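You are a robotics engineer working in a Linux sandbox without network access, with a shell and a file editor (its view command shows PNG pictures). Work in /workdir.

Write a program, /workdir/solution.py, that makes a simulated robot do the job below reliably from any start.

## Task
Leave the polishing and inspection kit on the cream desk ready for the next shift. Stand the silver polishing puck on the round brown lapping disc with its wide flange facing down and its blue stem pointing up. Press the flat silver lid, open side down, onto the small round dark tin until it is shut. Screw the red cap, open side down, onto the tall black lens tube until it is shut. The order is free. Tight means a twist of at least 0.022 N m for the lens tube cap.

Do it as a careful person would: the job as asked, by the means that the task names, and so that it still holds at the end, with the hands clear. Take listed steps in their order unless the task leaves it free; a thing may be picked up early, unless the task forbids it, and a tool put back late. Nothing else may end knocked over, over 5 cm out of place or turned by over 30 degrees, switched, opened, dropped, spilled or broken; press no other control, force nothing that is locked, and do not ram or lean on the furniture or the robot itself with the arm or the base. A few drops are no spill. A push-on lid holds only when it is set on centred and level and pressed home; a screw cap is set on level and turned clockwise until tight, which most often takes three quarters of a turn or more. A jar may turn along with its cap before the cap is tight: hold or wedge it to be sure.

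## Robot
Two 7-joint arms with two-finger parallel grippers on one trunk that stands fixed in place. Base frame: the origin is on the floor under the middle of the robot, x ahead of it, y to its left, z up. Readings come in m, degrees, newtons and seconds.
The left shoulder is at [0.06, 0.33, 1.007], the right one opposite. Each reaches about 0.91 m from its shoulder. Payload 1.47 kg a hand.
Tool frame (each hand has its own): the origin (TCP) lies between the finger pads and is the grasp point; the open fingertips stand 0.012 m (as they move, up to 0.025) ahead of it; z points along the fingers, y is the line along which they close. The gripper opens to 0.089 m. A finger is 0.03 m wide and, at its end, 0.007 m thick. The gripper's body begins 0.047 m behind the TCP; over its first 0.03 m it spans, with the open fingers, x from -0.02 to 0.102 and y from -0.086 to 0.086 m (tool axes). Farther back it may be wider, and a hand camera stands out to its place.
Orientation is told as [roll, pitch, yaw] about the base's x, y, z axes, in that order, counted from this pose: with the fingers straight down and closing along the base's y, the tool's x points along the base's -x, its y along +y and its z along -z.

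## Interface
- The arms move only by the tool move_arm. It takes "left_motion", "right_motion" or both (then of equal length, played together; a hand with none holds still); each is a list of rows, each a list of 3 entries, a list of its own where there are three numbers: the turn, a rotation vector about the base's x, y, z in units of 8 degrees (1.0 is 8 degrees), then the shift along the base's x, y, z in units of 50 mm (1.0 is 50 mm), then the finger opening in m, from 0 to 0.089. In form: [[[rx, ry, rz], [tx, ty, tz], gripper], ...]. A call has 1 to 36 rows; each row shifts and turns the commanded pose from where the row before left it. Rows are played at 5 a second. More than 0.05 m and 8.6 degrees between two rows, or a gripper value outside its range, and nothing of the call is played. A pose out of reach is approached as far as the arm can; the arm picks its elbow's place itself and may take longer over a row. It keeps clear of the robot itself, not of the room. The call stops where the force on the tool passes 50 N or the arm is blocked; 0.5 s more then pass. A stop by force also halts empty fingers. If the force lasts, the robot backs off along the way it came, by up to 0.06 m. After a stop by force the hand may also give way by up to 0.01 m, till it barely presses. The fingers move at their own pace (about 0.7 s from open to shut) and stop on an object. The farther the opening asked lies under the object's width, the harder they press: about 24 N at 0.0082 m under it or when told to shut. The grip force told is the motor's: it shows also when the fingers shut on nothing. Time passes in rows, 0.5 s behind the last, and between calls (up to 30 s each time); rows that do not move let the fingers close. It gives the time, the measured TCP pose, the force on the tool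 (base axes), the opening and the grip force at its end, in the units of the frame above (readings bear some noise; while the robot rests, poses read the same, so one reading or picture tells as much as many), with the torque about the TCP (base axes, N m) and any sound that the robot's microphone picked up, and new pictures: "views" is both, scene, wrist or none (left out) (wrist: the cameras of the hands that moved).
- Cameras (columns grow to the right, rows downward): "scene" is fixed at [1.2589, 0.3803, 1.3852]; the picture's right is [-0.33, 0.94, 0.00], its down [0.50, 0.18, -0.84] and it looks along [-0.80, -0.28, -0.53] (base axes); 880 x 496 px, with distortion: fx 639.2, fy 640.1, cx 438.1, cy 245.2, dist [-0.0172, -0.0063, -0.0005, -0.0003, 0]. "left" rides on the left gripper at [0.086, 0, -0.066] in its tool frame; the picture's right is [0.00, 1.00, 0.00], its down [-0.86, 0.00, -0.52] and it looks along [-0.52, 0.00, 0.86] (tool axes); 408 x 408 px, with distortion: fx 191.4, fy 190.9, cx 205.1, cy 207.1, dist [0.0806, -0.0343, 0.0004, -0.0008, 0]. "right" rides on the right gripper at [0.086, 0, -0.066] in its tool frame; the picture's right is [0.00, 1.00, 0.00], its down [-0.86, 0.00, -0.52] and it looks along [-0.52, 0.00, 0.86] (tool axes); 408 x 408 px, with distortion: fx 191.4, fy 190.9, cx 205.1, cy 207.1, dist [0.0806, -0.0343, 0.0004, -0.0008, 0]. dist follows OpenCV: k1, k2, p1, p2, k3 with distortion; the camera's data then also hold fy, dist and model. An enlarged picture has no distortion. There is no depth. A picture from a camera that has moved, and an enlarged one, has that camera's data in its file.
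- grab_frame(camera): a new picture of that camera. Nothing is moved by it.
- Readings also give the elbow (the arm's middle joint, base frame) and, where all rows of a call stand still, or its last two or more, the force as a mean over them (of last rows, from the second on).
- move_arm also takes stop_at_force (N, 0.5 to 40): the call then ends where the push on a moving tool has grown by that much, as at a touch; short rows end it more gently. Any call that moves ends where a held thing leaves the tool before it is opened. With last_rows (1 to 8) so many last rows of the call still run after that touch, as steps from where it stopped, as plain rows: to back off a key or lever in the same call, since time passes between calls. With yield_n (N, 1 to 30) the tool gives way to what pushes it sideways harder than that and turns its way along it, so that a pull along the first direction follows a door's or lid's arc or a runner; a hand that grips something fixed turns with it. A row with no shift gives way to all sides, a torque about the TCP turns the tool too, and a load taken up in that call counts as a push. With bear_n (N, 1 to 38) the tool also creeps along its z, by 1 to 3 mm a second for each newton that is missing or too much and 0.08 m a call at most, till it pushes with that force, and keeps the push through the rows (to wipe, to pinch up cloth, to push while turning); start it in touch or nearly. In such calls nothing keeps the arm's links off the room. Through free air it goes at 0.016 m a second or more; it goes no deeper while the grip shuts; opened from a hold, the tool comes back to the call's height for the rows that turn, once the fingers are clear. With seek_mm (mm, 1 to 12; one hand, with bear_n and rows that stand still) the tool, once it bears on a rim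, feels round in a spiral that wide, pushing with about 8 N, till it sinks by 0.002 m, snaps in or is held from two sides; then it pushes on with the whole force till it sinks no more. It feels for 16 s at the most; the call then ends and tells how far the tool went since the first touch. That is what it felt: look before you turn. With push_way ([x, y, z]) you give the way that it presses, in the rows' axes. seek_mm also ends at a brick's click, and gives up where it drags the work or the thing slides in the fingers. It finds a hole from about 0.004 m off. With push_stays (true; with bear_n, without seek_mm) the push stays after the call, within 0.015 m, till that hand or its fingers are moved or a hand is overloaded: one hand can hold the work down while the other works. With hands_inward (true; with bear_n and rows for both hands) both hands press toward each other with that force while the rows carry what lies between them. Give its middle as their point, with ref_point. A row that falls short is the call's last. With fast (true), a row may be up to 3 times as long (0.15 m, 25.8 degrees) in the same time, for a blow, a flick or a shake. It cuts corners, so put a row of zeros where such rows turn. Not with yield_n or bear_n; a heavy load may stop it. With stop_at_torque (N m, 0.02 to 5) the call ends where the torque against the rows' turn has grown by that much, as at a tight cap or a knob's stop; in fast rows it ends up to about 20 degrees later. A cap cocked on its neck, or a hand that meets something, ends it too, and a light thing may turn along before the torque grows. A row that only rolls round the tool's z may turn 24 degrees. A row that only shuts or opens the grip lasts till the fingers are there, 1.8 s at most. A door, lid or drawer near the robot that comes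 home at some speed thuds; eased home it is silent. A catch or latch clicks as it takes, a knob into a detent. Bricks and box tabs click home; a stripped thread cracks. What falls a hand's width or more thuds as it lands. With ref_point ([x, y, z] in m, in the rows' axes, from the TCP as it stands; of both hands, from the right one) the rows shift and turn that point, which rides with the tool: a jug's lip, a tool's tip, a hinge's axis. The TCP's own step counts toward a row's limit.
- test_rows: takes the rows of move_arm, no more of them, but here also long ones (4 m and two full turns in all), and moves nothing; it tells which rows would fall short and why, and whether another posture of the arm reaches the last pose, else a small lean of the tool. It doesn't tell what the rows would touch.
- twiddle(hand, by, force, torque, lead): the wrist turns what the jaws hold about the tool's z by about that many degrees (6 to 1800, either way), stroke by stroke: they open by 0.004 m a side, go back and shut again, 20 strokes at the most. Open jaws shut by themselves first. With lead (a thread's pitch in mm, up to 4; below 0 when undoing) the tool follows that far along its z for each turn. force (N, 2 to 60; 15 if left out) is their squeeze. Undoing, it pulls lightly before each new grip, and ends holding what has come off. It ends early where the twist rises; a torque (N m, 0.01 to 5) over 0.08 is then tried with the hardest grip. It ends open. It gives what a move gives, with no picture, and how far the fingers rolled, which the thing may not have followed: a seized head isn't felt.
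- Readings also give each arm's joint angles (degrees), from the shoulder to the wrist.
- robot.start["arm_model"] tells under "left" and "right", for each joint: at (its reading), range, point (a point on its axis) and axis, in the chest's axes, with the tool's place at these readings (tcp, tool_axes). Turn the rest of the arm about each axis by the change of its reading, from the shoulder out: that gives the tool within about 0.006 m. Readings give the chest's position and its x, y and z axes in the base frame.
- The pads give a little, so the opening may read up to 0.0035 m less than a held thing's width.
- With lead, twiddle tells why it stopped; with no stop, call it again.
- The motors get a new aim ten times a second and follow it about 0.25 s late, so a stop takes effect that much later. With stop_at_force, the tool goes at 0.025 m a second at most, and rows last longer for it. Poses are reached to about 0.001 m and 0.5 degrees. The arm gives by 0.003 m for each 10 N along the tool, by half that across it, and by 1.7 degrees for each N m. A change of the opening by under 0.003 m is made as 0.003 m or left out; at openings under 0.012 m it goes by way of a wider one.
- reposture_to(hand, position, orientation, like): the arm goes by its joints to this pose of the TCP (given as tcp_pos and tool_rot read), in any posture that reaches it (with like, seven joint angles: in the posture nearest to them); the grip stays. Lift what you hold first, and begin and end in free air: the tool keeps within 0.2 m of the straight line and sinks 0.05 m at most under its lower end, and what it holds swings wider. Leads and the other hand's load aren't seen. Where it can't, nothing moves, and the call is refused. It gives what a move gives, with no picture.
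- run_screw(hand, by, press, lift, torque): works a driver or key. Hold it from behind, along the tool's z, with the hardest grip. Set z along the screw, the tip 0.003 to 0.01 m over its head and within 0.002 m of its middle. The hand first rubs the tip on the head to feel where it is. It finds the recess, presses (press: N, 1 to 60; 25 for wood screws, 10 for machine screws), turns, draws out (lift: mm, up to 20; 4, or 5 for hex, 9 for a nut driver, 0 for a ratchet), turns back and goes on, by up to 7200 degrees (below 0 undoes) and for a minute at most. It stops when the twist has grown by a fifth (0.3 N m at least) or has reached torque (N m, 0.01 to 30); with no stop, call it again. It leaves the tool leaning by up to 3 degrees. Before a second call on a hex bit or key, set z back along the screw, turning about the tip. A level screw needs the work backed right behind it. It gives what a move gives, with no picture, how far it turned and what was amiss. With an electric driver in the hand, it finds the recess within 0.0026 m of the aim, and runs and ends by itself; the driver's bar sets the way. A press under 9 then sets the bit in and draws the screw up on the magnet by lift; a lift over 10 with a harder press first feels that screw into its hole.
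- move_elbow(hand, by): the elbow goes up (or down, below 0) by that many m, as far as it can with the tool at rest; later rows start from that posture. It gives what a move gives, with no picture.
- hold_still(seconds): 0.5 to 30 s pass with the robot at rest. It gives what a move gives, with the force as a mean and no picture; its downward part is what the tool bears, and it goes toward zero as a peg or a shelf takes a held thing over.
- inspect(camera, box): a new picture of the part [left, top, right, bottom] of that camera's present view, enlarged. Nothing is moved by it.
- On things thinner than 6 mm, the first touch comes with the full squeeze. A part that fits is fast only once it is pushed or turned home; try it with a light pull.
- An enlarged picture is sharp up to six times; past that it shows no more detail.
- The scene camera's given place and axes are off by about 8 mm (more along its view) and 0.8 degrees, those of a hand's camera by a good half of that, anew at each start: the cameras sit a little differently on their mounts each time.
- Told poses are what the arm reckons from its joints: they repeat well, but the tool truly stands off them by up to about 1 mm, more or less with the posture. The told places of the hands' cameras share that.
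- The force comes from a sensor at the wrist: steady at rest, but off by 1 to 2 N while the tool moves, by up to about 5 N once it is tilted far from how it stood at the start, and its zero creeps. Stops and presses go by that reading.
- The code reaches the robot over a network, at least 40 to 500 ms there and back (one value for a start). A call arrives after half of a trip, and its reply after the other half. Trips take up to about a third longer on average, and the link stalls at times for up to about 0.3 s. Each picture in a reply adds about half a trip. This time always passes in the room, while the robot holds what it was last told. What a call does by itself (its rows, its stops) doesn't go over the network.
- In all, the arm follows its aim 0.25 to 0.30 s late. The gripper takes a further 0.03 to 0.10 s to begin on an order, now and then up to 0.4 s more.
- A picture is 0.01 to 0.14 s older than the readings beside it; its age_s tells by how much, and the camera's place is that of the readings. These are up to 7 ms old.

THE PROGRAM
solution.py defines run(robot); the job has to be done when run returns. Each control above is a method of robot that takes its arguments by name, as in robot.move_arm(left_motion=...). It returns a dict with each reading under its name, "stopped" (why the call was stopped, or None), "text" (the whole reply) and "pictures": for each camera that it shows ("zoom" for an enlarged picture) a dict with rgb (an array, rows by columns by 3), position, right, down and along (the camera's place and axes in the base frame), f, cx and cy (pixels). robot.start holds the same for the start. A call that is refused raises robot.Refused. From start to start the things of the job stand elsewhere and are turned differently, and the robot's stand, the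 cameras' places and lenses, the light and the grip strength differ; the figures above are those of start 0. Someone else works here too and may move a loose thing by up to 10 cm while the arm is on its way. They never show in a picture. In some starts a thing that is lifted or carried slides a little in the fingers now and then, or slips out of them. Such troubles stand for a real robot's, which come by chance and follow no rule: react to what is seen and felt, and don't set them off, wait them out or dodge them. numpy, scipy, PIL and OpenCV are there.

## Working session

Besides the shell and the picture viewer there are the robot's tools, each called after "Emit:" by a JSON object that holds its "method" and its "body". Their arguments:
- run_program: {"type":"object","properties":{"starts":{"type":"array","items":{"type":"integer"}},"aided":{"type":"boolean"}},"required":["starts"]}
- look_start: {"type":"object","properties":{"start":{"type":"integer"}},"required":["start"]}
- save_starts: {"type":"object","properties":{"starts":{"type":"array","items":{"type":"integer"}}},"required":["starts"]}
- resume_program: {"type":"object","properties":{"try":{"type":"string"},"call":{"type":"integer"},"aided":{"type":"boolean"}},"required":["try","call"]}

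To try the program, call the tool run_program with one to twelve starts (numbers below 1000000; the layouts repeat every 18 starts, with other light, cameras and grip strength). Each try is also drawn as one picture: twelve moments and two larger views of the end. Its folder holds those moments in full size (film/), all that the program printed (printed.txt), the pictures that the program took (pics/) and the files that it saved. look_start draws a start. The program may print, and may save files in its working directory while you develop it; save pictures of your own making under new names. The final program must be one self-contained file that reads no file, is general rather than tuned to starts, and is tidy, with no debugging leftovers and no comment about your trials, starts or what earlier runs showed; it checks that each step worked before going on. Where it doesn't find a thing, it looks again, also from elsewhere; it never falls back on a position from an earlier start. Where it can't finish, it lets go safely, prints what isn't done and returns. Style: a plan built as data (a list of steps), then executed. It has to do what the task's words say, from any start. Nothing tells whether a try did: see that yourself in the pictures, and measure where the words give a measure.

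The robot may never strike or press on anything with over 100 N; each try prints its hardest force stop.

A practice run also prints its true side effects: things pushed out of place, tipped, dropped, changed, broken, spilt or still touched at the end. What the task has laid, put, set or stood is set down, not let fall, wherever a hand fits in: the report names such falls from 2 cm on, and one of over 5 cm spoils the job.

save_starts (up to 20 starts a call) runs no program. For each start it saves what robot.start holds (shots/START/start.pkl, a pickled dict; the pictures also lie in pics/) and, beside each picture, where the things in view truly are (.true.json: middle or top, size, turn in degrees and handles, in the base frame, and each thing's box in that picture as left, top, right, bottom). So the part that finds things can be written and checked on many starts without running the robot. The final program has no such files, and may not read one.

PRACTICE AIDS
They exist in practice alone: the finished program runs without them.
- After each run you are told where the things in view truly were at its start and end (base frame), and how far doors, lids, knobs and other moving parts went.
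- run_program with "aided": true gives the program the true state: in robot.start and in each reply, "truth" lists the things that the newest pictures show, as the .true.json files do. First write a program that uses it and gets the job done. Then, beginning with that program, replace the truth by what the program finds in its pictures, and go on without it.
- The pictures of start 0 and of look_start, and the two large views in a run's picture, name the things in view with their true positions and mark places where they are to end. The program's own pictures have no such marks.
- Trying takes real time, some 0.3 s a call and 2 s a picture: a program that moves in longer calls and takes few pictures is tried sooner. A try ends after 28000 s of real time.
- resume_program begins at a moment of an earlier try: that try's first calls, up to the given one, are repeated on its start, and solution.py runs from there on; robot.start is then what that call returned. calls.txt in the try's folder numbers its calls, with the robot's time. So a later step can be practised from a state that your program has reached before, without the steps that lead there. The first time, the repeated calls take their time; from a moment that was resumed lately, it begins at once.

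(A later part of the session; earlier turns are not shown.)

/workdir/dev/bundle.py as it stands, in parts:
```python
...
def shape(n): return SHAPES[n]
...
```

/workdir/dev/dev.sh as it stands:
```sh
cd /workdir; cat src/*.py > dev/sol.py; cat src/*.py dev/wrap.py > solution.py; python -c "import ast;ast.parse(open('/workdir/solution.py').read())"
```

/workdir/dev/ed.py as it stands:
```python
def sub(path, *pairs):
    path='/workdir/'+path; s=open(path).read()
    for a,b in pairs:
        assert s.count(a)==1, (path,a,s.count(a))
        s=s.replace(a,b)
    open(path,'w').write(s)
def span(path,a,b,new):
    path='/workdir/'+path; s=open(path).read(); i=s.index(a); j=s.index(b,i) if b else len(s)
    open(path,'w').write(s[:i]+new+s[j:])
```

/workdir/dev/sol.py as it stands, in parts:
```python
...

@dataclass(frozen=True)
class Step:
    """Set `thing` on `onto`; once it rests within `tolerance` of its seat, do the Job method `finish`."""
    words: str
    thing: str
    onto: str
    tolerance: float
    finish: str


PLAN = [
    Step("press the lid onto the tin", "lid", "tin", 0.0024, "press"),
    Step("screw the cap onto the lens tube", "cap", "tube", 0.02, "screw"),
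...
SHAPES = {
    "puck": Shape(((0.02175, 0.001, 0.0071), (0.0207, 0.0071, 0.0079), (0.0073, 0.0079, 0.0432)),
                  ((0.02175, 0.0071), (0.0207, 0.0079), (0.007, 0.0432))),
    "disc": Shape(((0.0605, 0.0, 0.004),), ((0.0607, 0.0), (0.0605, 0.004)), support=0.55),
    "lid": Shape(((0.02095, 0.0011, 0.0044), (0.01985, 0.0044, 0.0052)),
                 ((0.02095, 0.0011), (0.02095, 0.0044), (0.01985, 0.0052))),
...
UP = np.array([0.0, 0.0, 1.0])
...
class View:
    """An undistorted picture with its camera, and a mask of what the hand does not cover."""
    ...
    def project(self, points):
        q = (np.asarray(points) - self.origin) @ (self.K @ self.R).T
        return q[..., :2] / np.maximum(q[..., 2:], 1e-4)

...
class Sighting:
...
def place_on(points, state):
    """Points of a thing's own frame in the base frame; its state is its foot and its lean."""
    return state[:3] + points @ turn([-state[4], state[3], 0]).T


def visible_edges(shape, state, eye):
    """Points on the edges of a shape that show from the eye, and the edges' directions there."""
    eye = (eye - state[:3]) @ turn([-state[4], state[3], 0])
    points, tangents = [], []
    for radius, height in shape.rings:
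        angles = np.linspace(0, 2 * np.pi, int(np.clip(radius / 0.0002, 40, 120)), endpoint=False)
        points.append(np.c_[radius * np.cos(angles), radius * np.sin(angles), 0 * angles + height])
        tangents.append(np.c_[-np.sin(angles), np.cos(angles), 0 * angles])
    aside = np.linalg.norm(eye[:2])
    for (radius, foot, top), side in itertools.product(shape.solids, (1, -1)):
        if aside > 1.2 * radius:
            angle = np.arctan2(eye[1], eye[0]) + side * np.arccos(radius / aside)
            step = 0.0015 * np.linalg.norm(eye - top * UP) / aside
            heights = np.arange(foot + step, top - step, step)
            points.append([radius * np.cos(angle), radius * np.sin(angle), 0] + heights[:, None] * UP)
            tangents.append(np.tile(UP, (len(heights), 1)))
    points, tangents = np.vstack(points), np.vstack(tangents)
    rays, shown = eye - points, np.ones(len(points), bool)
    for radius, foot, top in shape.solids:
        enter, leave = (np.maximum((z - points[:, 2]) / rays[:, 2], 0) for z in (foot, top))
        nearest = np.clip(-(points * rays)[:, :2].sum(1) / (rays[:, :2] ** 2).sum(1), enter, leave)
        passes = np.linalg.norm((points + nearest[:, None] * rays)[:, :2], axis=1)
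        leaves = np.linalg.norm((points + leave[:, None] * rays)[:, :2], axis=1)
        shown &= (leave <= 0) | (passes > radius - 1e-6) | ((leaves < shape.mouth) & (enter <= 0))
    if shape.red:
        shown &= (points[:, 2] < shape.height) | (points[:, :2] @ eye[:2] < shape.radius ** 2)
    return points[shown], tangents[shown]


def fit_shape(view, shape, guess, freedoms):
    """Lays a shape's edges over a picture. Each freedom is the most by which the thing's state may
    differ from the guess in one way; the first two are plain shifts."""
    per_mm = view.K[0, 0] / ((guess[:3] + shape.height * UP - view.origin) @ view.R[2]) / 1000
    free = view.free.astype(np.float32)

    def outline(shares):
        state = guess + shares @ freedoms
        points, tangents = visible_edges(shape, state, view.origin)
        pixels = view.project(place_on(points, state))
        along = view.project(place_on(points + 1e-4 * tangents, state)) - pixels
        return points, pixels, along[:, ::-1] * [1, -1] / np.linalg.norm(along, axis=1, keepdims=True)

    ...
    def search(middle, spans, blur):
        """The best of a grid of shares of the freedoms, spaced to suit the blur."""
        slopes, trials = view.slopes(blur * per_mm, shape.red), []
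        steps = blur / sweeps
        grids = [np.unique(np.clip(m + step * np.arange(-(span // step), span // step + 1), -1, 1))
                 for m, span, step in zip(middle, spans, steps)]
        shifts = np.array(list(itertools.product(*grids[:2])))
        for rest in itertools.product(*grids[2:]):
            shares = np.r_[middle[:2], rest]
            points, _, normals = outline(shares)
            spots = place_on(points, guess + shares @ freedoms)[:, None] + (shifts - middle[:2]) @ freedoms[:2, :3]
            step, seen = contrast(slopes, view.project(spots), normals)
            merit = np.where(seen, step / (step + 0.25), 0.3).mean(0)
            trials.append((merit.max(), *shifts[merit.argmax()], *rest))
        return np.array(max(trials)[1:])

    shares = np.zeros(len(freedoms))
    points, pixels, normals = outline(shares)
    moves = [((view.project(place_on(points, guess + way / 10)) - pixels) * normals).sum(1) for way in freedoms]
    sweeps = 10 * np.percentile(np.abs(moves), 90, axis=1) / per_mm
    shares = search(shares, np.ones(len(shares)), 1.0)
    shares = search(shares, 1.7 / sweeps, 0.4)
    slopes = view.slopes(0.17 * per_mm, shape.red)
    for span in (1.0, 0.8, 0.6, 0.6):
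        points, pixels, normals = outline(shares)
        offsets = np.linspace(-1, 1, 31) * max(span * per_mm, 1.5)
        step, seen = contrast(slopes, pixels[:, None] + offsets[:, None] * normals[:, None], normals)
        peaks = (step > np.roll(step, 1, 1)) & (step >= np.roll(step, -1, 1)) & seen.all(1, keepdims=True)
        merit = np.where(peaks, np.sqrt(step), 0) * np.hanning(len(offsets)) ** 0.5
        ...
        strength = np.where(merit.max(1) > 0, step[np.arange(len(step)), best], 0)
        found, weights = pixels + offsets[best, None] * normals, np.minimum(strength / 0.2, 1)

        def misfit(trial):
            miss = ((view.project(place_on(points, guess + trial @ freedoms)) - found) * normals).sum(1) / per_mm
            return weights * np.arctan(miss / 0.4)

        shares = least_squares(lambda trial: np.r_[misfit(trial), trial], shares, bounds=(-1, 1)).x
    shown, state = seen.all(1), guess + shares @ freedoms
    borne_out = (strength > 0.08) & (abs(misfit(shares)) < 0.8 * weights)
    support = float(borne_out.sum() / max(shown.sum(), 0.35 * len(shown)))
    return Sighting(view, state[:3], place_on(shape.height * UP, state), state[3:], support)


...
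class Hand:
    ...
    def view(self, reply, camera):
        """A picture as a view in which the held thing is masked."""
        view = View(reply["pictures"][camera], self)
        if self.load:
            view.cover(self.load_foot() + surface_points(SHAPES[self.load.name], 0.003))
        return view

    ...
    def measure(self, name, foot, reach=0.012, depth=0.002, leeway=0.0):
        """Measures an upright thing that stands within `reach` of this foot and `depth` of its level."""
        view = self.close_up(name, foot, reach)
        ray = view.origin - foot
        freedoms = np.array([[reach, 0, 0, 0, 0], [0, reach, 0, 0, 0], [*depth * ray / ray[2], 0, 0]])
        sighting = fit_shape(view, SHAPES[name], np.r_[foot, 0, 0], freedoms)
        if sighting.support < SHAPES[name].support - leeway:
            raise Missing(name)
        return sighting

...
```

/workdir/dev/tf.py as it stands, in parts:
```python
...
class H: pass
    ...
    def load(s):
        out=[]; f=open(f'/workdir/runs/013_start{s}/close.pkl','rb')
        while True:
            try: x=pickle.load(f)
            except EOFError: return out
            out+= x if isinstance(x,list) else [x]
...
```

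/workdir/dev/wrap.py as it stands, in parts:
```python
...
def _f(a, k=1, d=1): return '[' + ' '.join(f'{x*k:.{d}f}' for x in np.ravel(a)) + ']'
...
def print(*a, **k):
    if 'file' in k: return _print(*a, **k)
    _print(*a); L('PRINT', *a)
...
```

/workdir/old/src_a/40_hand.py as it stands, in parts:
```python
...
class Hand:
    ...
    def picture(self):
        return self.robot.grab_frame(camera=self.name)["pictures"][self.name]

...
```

```bash
cd /workdir && cat src/60_job.py
```

```text
# ------------------------------------------------------------------------------------ the job

class Job:
    """Carries out the steps of a plan with both hands."""

    def __init__(self, robot, plan):
        self.robot, self.pending = robot, list(plan)
        self.hands = [Hand(robot, name) for name in SIDES]
        self.desk = Desk()
        self.surveyed = False
        self.felt_heights = []
        self.threaded = 0

    def run(self):
        for hand in self.hands:
            self.unfold(hand)
        for _ in range(ROUNDS):
            for step in list(self.pending):
                try:
                    self.perform(step)
                    self.pending.remove(step)
                    print(f"done: {step.words}")
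                except (Trouble, self.robot.Refused) as trouble:
                    print(f"trouble while trying to {step.words}: {trouble}")
                    self.surveyed = False
                self.clear(*self.hands)
        for step in self.pending:
            print(f"not done: {step.words}")

    def perform(self, step):
        """Looks at the thing, and sets it on its target again until it is centred and finished."""
        if not self.surveyed:
            self.survey()
        for name in (step.thing, step.onto):
            if name not in self.desk.places:
                raise Trouble(f"the {name} was not found")
        for _ in range(5):
            hand, pose = self.choose_grip(step)
            self.clear(*[other for other in self.hands if other is not hand])
            hand.grip(GRIPS[step.thing].opening)
            self.hover(hand, shifted(pose, HOVER * UP))
            miss = self.locate(hand, step.thing) - self.desk.seat(step)
            if np.hypot(*miss[:2]) < step.tolerance and getattr(self, step.finish)(hand, step):
                return
            self.take(hand, step.thing, *pose[3:])
            self.set_on(hand, step)
        raise Trouble(f"the {step.thing} does not seat on the {step.onto}")

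    # Getting about

    def unfold(self, hand):
        """Lifts a hand from wherever it is and parks it, with its camera turned outward."""
        hand.play(between(hand.pose, at_height(hand.pose, max(hand.tcp[2], 0.95)), 0.035))
        hand.play(between(hand.pose, np.r_[min(hand.tcp[0], 0.45), hand.tcp[1], 1.12, hand.pose[3:]], 0.035))
        hand.play(between(hand.pose, np.r_[0.42, 0.36 * hand.side, 1.17, hand.pose[3:]], 0.035))
        hand.repose(hand.ready_pose(PARK * hand.side))

    def parked(self, hand):
        return np.linalg.norm(hand.ready_pose(PARK * hand.side)[:3] - hand.tcp) < 0.01

    def in_the_way(self, hand, *without):
        return self.desk.obstacles(*without, hand.load and hand.load.name)

    def go(self, hand, goal):
        """Takes a hand to a pose: high above the small things if empty, as low as can be if not."""
        if self.parked(hand):
            hand.repose(hand.ready_pose(hand.bearing(goal)))
        lowest = goal[2] if hand.load else max(self.desk.height + TRANSIT, min(goal[2], hand.tcp[2]))
        hand.move(*route(self.in_the_way(hand), hand, goal, lowest, self.desk.front()))

    def hover(self, hand, pose):
        """Goes to this pose, or as far above it as leaves room all round."""
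        obstacles = self.in_the_way(hand)
        options = [hand.drawn_in(shifted(pose, rise * UP)) for rise in np.arange(0, 0.12, 0.01)]
        self.go(hand, next((option for option in options
                            if clearance(obstacles, hand, option, hand.gap, hand.load) > MARGIN), options[-1]))

    def clear(self, *hands):
        """Puts back what these hands still hold and parks them; if that fails, by the plainest way."""
        for hand, plain in itertools.product(hands, (False, False, True, True)):
            try:
                if hand.load:
                    self.put_down(hand, hand.pose if plain else hand.load.source)
                if plain and not self.parked(hand):
                    self.unfold(hand)
                elif not self.parked(hand):
                    self.go(hand, hand.ready_pose(hand.bearing(hand.tcp)))
                    hand.repose(hand.ready_pose(PARK * hand.side))
            except (Trouble, self.robot.Refused) as trouble:
                print(f"trouble while clearing the {hand.name} hand: {trouble}")
                self.surveyed = False

    # Finding the things

    def survey(self):
        """Sweeps both cameras over the desk; each is calibrated the first time."""
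        wanted = [name for step in self.pending if not self.desk.raised(step.thing) or step.onto not in self.desk.places
                  for name in (step.thing, step.onto)]
        self.desk.digest([self.sweep(hand) for hand in self.hands], wanted)
        if any(hand.mount is None for hand in self.hands):
            for hand in self.hands:
                if hand.mount is None:
                    self.calibrate(hand)
            self.level(np.mean([hand.fit_mount() for hand in self.hands]))
            self.desk.digest([self.sweep(hand) for hand in self.hands], wanted)
        self.surveyed = True

    def sweep(self, hand):
        stations = [np.array([0.43 + 0.06 * (k % 2), hand.side * (0.02 + 0.07 * k), 1.19, 0, 48]) for k in range(8)]
        hand.opening, views = 0.0, []
        hand.repose(hand.ready_pose(hand.bearing(stations[0])))
        for station in stations:
            hand.move(station)
            views.append(hand.look())
        hand.move(hand.ready_pose(PARK * hand.side))
        return views

    def calibrate(self, hand):
        """Looks at the most accessible thing from several sides to learn the camera's true mount."""
        obstacles, options = self.desk.obstacles(), []
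        for (name, foot), middle in itertools.product(self.desk.places.items(), (0, -40, 40)):
            poses = [pose_for(foot + SHAPES[name].height * UP, offset, hand.bearing(foot) + middle + swing, tilt)
                     for swing, tilt, offset in CALIBRATION_VIEWS]
            poses = [pose for pose in poses if hand.reaches(pose) and clearance(obstacles, hand, pose, 0.05) > 0.03]
            merit = len(poses) + MARKS[name] - np.linalg.norm(foot - hand.shoulder)
            options.append((merit - 2 * len(self.desk.doubts[name]), name, poses))
        _, name, poses = max(options, key=lambda option: option[0], default=(0, None, []))
        if len(poses) < 4:
            raise Trouble(f"the {hand.name} camera has nothing to be calibrated on")
        hand.grip(0.05)
        hand.sightings, foot = [], self.desk.places[name]
        try:
            for pose in poses:
                self.go(hand, pose)
                hand.sightings.append(hand.measure(name, foot, 0.028, 0.02, leeway=0.2))
                foot = np.mean([sighting.foot for sighting in hand.sightings], 0)
            hand.fit_mount()
        except Trouble:
            self.desk.doubts[name].append(foot)
            raise
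        self.clear(hand)

    def level(self, height):
        """Takes a better height of the desk, which also pins down how the cameras sit."""
        self.desk.level(height)
        for hand in self.hands:
            hand.fit_mount(height)

    def locate(self, hand, name):
        """Measures a thing at its known place from close by, if need be again from higher up.
        The more often a thing has been missed, the poorer a fit is taken for it."""
        place, doubts = self.desk.places[name], self.desk.doubts[name]
        for reach in (0.012, 0.02):
            try:
                foot = hand.measure(name, place, reach, leeway=min(0.05 * len(doubts), 0.2)).foot
                self.desk.places[name] = at_height(foot, place[2])
                return self.desk.places[name]
            except Missing:
                hand.move(hand.drawn_in(shifted(hand.pose, 0.025 * UP)))
        doubts.append(place)
        self.desk.places[name] = at_height(place, self.desk.height)
        raise Missing(name)

    # Taking and setting down

    def choose_grip(self, step):
        """The hand and pose that take the thing so that it can also be set on its target."""
        grip, best = GRIPS[step.thing], (-np.inf, None, None)
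        source, target = self.desk.places[step.thing], self.desk.seat(step)
        at_target = self.desk.obstacles(step.thing, step.onto)
        at_source = at_target if self.desk.raised(step.thing) else self.desk.obstacles(step.thing)
        for hand, tilt in itertools.product(self.hands, grip.tilts):
            merit, pose = best_stance(at_source, hand, source, grip.offset(tilt), tilt, grip.opening)
            merit += best_stance(at_target, hand, target, grip.offset(tilt), tilt, grip.opening)[0]
            merit -= np.linalg.norm(target - hand.shoulder) + 0.2 * self.parked(hand)
            best = max(best, (merit, hand, pose), key=lambda option: option[0])
        if best[1] is None:
            raise Trouble(f"no grip takes the {step.thing} to the {step.onto}")
        return best[1:]

    def take(self, hand, name, heading, tilt):
        """Comes down round a measured thing from above and shuts the fingers on it. A flat thing
        on the desk is taken as low as can be, so the fingertips feel for the desk first."""
        grip, foot = GRIPS[name], self.desk.places[name]
        pose = pose_for(foot, grip.offset(tilt), heading, tilt)
        feels = grip.tips < 0.005 and foot[2] < self.desk.height + 0.01
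        hand.move(hand.drawn_in(at_height(pose, hand.tcp[2])))
        if feels:
            touch = foot[2] + tip_ahead(hand.gap) * np.cos(np.radians(tilt)) + 0.016 * abs(np.sin(np.radians(tilt)))
            if not hand.touch_down(at_height(pose, touch), 0.007):
                raise Trouble(f"the desk was not felt beside the {name}")
            foot, pose = foot + (hand.tcp[2] - touch) * UP, shifted(pose, (hand.tcp[2] - touch) * UP)
        else:
            pose[2] -= 0.002
            hand.move(pose, guarded=True)
        hand.settle(pose)
        hand.grip(0.0)
        if abs(hand.gap - grip.width) > 0.004:
            hand.grip(grip.opening)
            raise Trouble(f"the fingers did not close on the {name}")
        hand.load = Load(name, (foot - hand.tcp) @ hand.axes * [1, 0, 1], hand.pose)
        if feels and not self.desk.raised(name):
            self.felt_heights.append(foot[2])
            self.level(min(self.felt_heights))

    def set_on(self, hand, step):
        """Carries the held thing to its target, measures that, sets the thing on it and lets go."""
        grip = GRIPS[step.thing]
        _, pose = best_stance(self.in_the_way(hand, step.onto), hand, self.desk.seat(step), hand.load.offset,
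                              hand.pose[4], grip.opening)
        if pose is None:
            raise Trouble(f"there is no room for the hand at the {step.onto}")
        self.hover(hand, shifted(pose, (slack(step.thing) + MARGIN) * UP - grip.short * heading_way(pose[3])))
        self.locate(hand, step.onto)
        self.land(hand, step, *pose[3:])
        self.release(hand)

    def land(self, hand, step, heading, tilt):
        """Lowers the held thing until it touches its target, and corrects where it touches."""
        seat = self.desk.places[step.thing] = self.desk.seat(step)
        pose, early = pose_for(seat, hand.load.offset, heading, tilt), slack(step.thing) + 0.004
        hand.move(hand.drawn_in(at_height(pose, hand.tcp[2])))
        for _ in range(4):
            if not hand.touch_down(pose, early):
                raise Missing(step.onto)
            if np.hypot(*(hand.load_foot() - seat)[:2]) < min(step.tolerance / 3, 0.001):
                break
            pose[2], early = hand.tcp[2], 0.003

    def release(self, hand):
        name, hand.load = hand.load.name, None
        hand.grip(GRIPS[name].opening)

    def put_down(self, hand, pose):
        """Takes the held thing over to this pose and lowers it until it rests on something."""
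        name = hand.load.name
        if pose is not hand.pose:
            self.go(hand, hand.drawn_in(at_height(pose, max(hand.tcp[2], pose[2] + slack(name) + MARGIN))))
        drop = hand.load_foot()[2] - self.desk.height
        hand.touch_down(shifted(hand.pose, -drop * UP), drop)
        foot = hand.load_foot()
        self.desk.places[name] = foot if foot[2] > self.desk.height + slack(name) else at_height(foot, self.desk.height)
        self.release(hand)

    # Finishing a step: the hand hovers over the centred thing; the result is whether it holds

    def leave(self, hand, step):
        """Makes sure that the target is still under the thing."""
        miss = self.locate(hand, step.onto) - self.desk.places[step.thing]
        return np.hypot(*miss[:2]) < step.tolerance

    def press(self, hand, step):
        """Presses the lid's middle with the shut fingers, harder each time, until it snaps."""
        above, heading, tilt = hand.pose[2:]
        tip = [-0.013 * np.sign(tilt) * (abs(tilt) > 1.5), 0, tip_ahead(0)]
        hand.grip(0.0)
        if not hand.touch_down(pose_for(self.desk.top_of(step.thing), tip, heading, tilt), 0.005):
            raise Missing(step.thing)
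        for force in (10, 18, 25, 32, 38):
            hand.bear([hand.pose] * 10, force)
            shut = any(each.heard_snap for each in self.hands)
            if shut:
                break
        hand.move(shifted(hand.pose, -0.03 * hand.push_way()))
        hand.move(at_height(hand.pose, above))
        hand.grip(GRIPS[step.thing].opening)
        self.locate(hand, step.thing)
        return shut

    def free_headings(self, hand, step):
        """The first and last heading between which the hand can turn clockwise round the cap."""
        obstacles, grip = self.desk.obstacles(step.thing, step.onto), GRIPS[step.thing]
        foot, (start, tilt) = self.desk.places[step.thing], hand.pose[3:]

        def last(heading, way):
            pose = pose_for(foot, grip.offset(tilt), heading + way, tilt)
            free = all(hand.reaches(place) and clearance(obstacles, hand, place, grip.opening) > MARGIN
                       for place in (pose, shifted(pose, 0.03 * UP)))
            return last(heading + way, way) if free else heading

        return last(start, 5), last(start, -5)

    def screw(self, hand, step):
        """Turns the cap clockwise in strokes, bearing down so that the desk holds the tube. The cap
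        is shut when it has run freely on the thread and then takes the wanted twist."""
        first, last = self.free_headings(hand, step)
        offset, tilt = GRIPS[step.thing].offset(hand.pose[4]), hand.pose[4]
        for _ in range(int(800 / max(first - last, 40)) + 3):
            force = BEAR * (1.6 if self.threaded > 450 else 1)
            hand.move(*hand.round_about(offset, first))
            self.locate(hand, step.thing)
            self.take(hand, step.thing, first, tilt)
            hand.bear([hand.pose] * 8, force)
            stopped = hand.bear(hand.round_about(hand.load.offset, last), force, stop_at_torque=TIGHT)["stopped"]
            self.threaded += first - hand.pose[3]
            tight = stopped and hand.pose[3] > last + 15 and hand.try_twist(15, force) >= TIGHT
            hand.ease_off()
            self.desk.places[step.thing][:2] = self.desk.places[step.onto][:2] = hand.load_foot()[:2]
            self.release(hand)
            hand.move(hand.drawn_in(shifted(hand.pose, 0.04 * UP)))
            if tight:
                self.locate(hand, step.thing)
                if self.threaded < 90:
                    self.threaded = 0
                return self.threaded > 0
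        raise Trouble("the cap does not come tight")


def run(robot):
    Job(robot, PLAN).run()
```

```bash
cd /workdir && cat dev/wrap.py; cat dev/ed.py; ls runs | tail -20; ls dev old
```

```text
# ======== development wrapper ========
import pickle as _pk, time as _tm, sys as _sys, traceback as _tb
_log = open("log.txt", "w")
_N = {'puck':'polishing puck','disc':'lapping disc','tin':'gel tin','lid':'gel tin lid','tube':'extra long lens tube','cap':'lens tube cap'}
_HANDS = []; _T = {}; _S = {'n': 0, 'clock': 0, 'fits': 0, 'digests': 0}
def _f(a, k=1, d=1): return '[' + ' '.join(f'{x*k:.{d}f}' for x in np.ravel(a)) + ']'
def L(*a): print(*a, file=_log, flush=True)
_print = print
class _Robot:
    def __init__(s, r):
        s.r = r; s.start = r.start; s.Refused = r.Refused; s.note(r.start)
        if not {'left', 'right'} <= set(r.start.get('pictures') or {}):
            s.start = dict(r.hold_still(seconds=0.5), pictures={c: r.grab_frame(camera=c)['pictures'][c] for c in ('left', 'right')})
    def note(s, o):
        for t in o.get('truth') or []:
            if t['name'] not in _N.values() or 'centre' not in t: continue
            old = _T.get(t['name']); _T[t['name']] = t; n = [k for k in _N if _N[k] == t['name']][0]
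            h = next((h for h in _HANDS if h.load and h.load.name == n), None)
            if h and h.name + '_tool_rot' not in o: continue
            if h:
                ax = tool_axes(*o[h.name + '_tool_rot']); d = np.array(t['centre']) - o[h.name + '_tcp_pos'] - ax @ h.load.offset - SHAPES[n].height / 2 * UP
                yaw = o[h.name + '_tool_rot'][2] + 180; d = np.array([d @ heading_way(yaw), d @ heading_way(yaw + 90), d[2], t['tilt'] / 2000])
                if _S.get('load') is not h.load or abs(d - _S['d']).max() > 0.0017: L('   HELD', n, _f(d[:3], 1000), 'tilt', t['tilt']); _S['d'] = d; _S['load'] = h.load
            elif old and (np.linalg.norm(np.subtract(old['centre'], t['centre'])) > 0.004 or abs(old['tilt'] - t['tilt']) > 2): L('   TRUTH', n, old['centre'], t['centre'], 'tilt', t['tilt'])
    def __getattr__(s, k):
        def call(**kw):
            o = getattr(s.r, k)(**kw); _S['n'] += 1; s.note(o)
            if k in ('move_arm', 'reposture_to', 'hold_still'):
                h = kw.get('hand') or ('left' if 'left_motion' in kw else 'right')
                fr = _sys._getframe(1); names = []
                while fr and len(names) < 4:
                    if fr.f_code.co_name not in ('play', '<listcomp>', 'call', 'w'): names.append(fr.f_code.co_name)
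                    fr = fr.f_back
                opt = {a: b for a, b in kw.items() if a.startswith(('stop', 'bear'))}
                L(_S['n'], f"{o['clock']:.0f}s", h[0], '<'.join(names[:3]), len(kw.get(h + '_motion', [])), *opt.values(), _f(o[h+'_tcp_pos'], 1000), _f(o[h+'_tool_rot']), 'F', _f(o[h+'_ft_force']), 'Tz', o[h+'_wrist_torque'][2], 'g', round(o[h+'_finger_gap']*1000, 1), *([o[h+'_grip_force']] if names[0] == 'grip' else []), 'j3/7', *[round(o[h+'_joint angles'][i]) for i in (2, 6)], __import__('re').sub(r'stopped in | \(\w+ hand\)|the |on the tool |by as much.*|\(the readings.*|; .*', '', o['stopped'] or '')[:70], *[l[:160] for l in o['text'].split('\n') if l and not l.startswith(('left', 'right', 'chest', 'clock', 'stop', 'truth', 'pic'))])
            return o
        return call
_fit = fit_shape
def fit_shape(view, shape, guess, *a):
    r = _fit(view, shape, guess, *a); name = [n for n in SHAPES if SHAPES[n] is shape][0]; _S['fits'] += 1
    t = _T.get(_N[name]); st = np.r_[r.foot, r.lean]
    L('   FIT', _S['fits'], name, _f(r.foot, 1000, 2), 'd', _f(r.foot - guess[:3], 1000, 1), 'lean', _f(r.lean), f'sup {r.support:.2f}', *(['true', t['centre'][:2], t['foot_top_z'][0], t['tilt']] if t else []))
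    im = (np.exp(view.log) - 20).clip(0, 255); im[~view.free] = im[~view.free] * 0.7 + [0, 0, 60]; im = im.clip(0, 255).astype(np.uint8)
    for p in view.project(place_on(visible_edges(shape, st, view.origin)[0], st)): cv2.circle(im, tuple(p.round().astype(int).tolist()), 1, (0, 255, 0), -1)
    cv2.imwrite(f"fit{_S['fits']:02d}_{name}.jpg", im[..., ::-1])
    _pk.dump((dict(vars(view), log=(np.exp(view.log) - 20).round().astype(np.uint8)), name, guess, a), open(f"fit{_S['fits']:02d}.pkl", 'wb'))
    return r
_digest = Desk.digest
def _dg(s, sweeps, wanted):
    t = _tm.process_time(); _digest(s, sweeps, wanted); _S['digests'] += 1
    L('   DIGEST', f'{_tm.process_time()-t:.0f}s desk {s.height:.4f}', len(s.clutter), {n: _f(p[:2], 1000, 0) + (' e' + _f(p[:2] - _T[_N[n]]['centre'][:2], 1000, 0) if _N[n] in _T else '') for n, p in s.places.items()})
    _pk.dump(([[dict(vars(v), log=(np.exp(v.log) - 20).round().astype(np.uint8)) for v in vs] for vs in sweeps], wanted, vars(s)), open(f"digest{_S['digests']}.pkl", 'wb'))
Desk.digest = _dg
_hi = Hand.__init__
def _h(s, *a): _hi(s, *a); _HANDS.append(s)
Hand.__init__ = _h
_cal = Hand.fit_mount
def _cl(s, desk=None):
    r = _cal(s, desk); L('   MOUNT' if desk is None else '   REMOUNT', s.name, _f(s.mount[:3], 1000), _f(s.mount[3:], 1, 2), f'z{r*1000:.1f}'); return r
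Hand.fit_mount = _cl
_cg = Job.choose_grip
def _c(s, step):
    t = _tm.process_time(); h, p = _cg(s, step)
    L('   GRIP', step.thing, h.name, _f(p[3:]), f'bearing {h.bearing(p):.0f} room', round(1000 * clearance(s.desk.obstacles(step.thing), h, p, GRIPS[step.thing].opening), 1), f'{_tm.process_time()-t:.1f}s'); return h, p
Job.choose_grip = _c
_rt = route
def route(obstacles, hand, goal, lowest, front):
    t = _tm.process_time(); w = _rt(obstacles, hand, goal, lowest, front)
    if w[0][2] > lowest + 0.001 or len(w) > 3: L('   ROUTE', hand.load and hand.load.name, f'+{1000*(w[0][2]-lowest):.0f}', ['', 'via', 'detour'][len(w) - 3], f'({_tm.process_time()-t:.0f})')
    return w
def print(*a, **k):
    if 'file' in k: return _print(*a, **k)
    _print(*a); L('PRINT', *a)
_run = run
def run(robot):
    t = _tm.time(); _run(_Robot(robot)); L('real', round(_tm.time() - t), 'cpu', round(_tm.process_time()))
def sub(path, *pairs):
    path='/workdir/'+path; s=open(path).read()
    for a,b in pairs:
        assert s.count(a)==1, (path,a,s.count(a))
        s=s.replace(a,b)
    open(path,'w').write(s)
def span(path,a,b,new):
    path='/workdir/'+path; s=open(path).read(); i=s.index(a); j=s.index(b,i) if b else len(s)
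    open(path,'w').write(s[:i]+new+s[j:])
019_start22
019_start23
019_start25
019_start27
019_start32
020_start20
020_start22
020_start36
020_start39
020_start42
020_start44
020_start46
020_start47
020_start48
020_start49
020_start51
020_start53
021_start36
022_start36
023_start36
dev:
__pycache__
base.py
build.sh
bundle.py
cal2.pkl
clouds
clouds.py
collect.py
dev.sh
dims.py
ed.py
hough.py
kin.py
last.sh
lg.sh
mont.py
sim.py
sm.sh
sol.py
stereo.py
t1.py
t2.py
t3.py
t5.py
t6.py
t7.py
tf.py
tfit.py
tfit2.py
truth.py
tsurvey.py
v.sh
wrap.py

old:
src_a
src_b
src_c
```

```bash
cd /workdir && cp -r src old/src_d && cat dev/tf.py && python - <<'E'
import sys; sys.path.insert(0,'dev')
from ed import sub, span
span('src/30_fit.py','@dataclass','    points, tangents = [], []', '''@dataclass
class Sighting:
    """A thing in a view: the ends of its axis, and the share of its edges that the view bears out."""
    view: View
    foot: np.ndarray
    top: np.ndarray
    support: float


def visible_edges(shape, eye):
    """Points on those edges of a shape at the origin that show from the eye, and the edges' directions."""
''')
sub('src/30_fit.py',
('''    """Lays a shape's edges over a picture. Each freedom is the most by which the thing's state may
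    differ from the guess in one way; the first two are plain shifts."""
    per_mm = view.K[0, 0] / ((guess[:3] + shape.height''','''    """Lays a shape's edges over a picture. Each of the three freedoms is the farthest that the
    thing's foot may lie from the guess in one way; the last is along the line of sight."""
    per_mm = view.K[0, 0] / ((guess + shape.height'''),
('''        state = guess + shares @ freedoms
        points, tangents = visible_edges(shape, state, view.origin)
        pixels = view.project(place_on(points, state))
        along = view.project(place_on(points + 1e-4 * tangents, state)) - pixels
''','''        foot = guess + shares @ freedoms
        points, tangents = visible_edges(shape, view.origin - foot)
        pixels = view.project(foot + points)
        along = view.project(foot + points + 1e-4 * tangents) - pixels
'''),
('''        for rest in itertools.product(*grids[2:]):
            shares = np.r_[middle[:2], rest]
            points, _, normals = outline(shares)
            spots = place_on(points, guess + shares @ freedoms)[:, None] + (shifts - middle[:2]) @ freedoms[:2, :3]
''','''        for depth in grids[2]:
            points, _, normals = outline(np.r_[middle[:2], depth])
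            spots = guess + depth * freedoms[2] + points[:, None] + shifts @ freedoms[:2]
'''),
('*shifts[merit.argmax()], *rest))','*shifts[merit.argmax()], depth))'),
('shares = np.zeros(len(freedoms))','shares = np.zeros(3)'),
('view.project(place_on(points, guess + way / 10))','view.project(guess + way / 10 + points)'),
('np.ones(len(shares))','np.ones(3)'),
('view.project(place_on(points, guess + trial @ freedoms))','view.project(guess + trial @ freedoms + points)'),
('shown, state = seen.all(1)','shown, foot = seen.all(1)'),
('Sighting(view, state[:3], place_on(shape.height * UP, state), state[3:], support)','Sighting(view, foot, foot + shape.height * UP, support)'),
)
sub('src/40_hand.py',
('''        freedoms = np.array([[reach, 0, 0, 0, 0], [0, reach, 0, 0, 0], [*depth * ray / ray[2], 0, 0]])
        sighting = fit_shape(view, SHAPES[name], np.r_[foot, 0, 0], freedoms)
''','''        freedoms = np.array([[reach, 0, 0], [0, reach, 0], depth * ray / ray[2]])
        sighting = fit_shape(view, SHAPES[name], foot, freedoms)
'''))
sub('dev/wrap.py',
("; st = np.r_[r.foot, r.lean]",""),
(" 'lean', _f(r.lean),",""),
("view.project(place_on(visible_edges(shape, st, view.origin)[0], st))","view.project(r.foot + visible_edges(shape, view.origin - r.foot)[0])"))
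E
cat old/src_d/*.py > dev/sol_old.py; sh dev/build.sh; cat > dev/t8.py <<'E'
import sys, glob, pickle, numpy as np
sys.path.insert(0,'/workdir/dev')
import sol, sol_old
worst=0
fs=sorted(glob.glob('/workdir/runs/020_start4*/fit*.pkl'))[::5]
for f in fs:
    d,name,guess,a=pickle.load(open(f,'rb'))
    v=sol.View.__new__(sol.View); vars(v).update(d); v.log=np.log(d['log'].astype(np.float32)+20)
    r0=sol_old.fit_shape(v,sol_old.SHAPES[name],guess,*a)
    r1=sol.fit_shape(v,sol.SHAPES[name],guess[:3],a[0][:,:3])
    e=abs(r0.foot-r1.foot).max(); worst=max(worst,e)
    if e>2e-5 or abs(r0.support-r1.support)>0.02: print(f,name,e,r0.support,r1.support)
print(len(fs),worst)
E
python dev/t8.py
```

```text
import sys,pickle,json,glob,time; sys.path.insert(0,'/workdir/dev')
import os; os.system('sh /workdir/dev/build.sh')
from sol import *
import sol
class H: pass
def fake(o,a,m):
    h=H(); h.tcp=np.array(o[a+'_tcp_pos']); h.axes=tool_axes(*o[a+'_tool_rot']); h.gap=o[a+'_finger_gap']; h.mount=m; return h
def old():
    cal=pickle.load(open('/workdir/dev/cal2.pkl','rb'))
    def load(s):
        out=[]; f=open(f'/workdir/runs/013_start{s}/close.pkl','rb')
        while True:
            try: x=pickle.load(f)
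            except EOFError: return out
            out+= x if isinstance(x,list) else [x]
    D=[d for s in(4,5,12,16) for h in('left','right') for d in load(s) if d[0]==h]
    return [(s,d[1],View(d[5],fake(d[3],d[0],m)),g) for d,(s,m,g) in zip(D,cal)]
def view_of(v):
    w=View.__new__(View); vars(w).update(v); w.log=np.log(v['log'].astype(np.float32)+20); return w
def saved(p):
    v,name,guess,a=pickle.load(open(p,'rb')); return view_of(v),name,guess,a
def overlay(view,name,r,txt='',size=300):
    st=np.r_[r.foot,r.lean]; im=(np.exp(view.log)-20).clip(0,255); im=255*(im/np.percentile(im,99.5)).clip(0,1)**0.7
    im[~view.free]=im[~view.free]*0.8+[0,0,40]; im=im.clip(0,255).astype(np.uint8)
    for p in view.project(place_on(visible_edges(SHAPES[name],st,view.origin)[0],st))[::2]: cv2.circle(im,tuple(p.round().astype(int).tolist()),1,(0,255,0),-1)
    im=cv2.resize(im,(size,size),interpolation=cv2.INTER_AREA); cv2.putText(im,txt,(2,12),0,0.42,(0,255,255)); return im
def show(ims,cols=5):
    while len(ims)%cols: ims.append(np.zeros_like(ims[0]))
    cv2.imwrite('/tmp/m.png',np.vstack([np.hstack(ims[i:i+cols]) for i in range(0,len(ims),cols)])[...,::-1])
def f(a,k=1,d=1): return '['+' '.join(f'{x*k:.{d}f}' for x in np.ravel(a))+']'
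34 2.3634970647279374e-09
```

```bash
cd /workdir && sh dev/dev.sh && wc -l solution.py
```

```text
1208 solution.py
```

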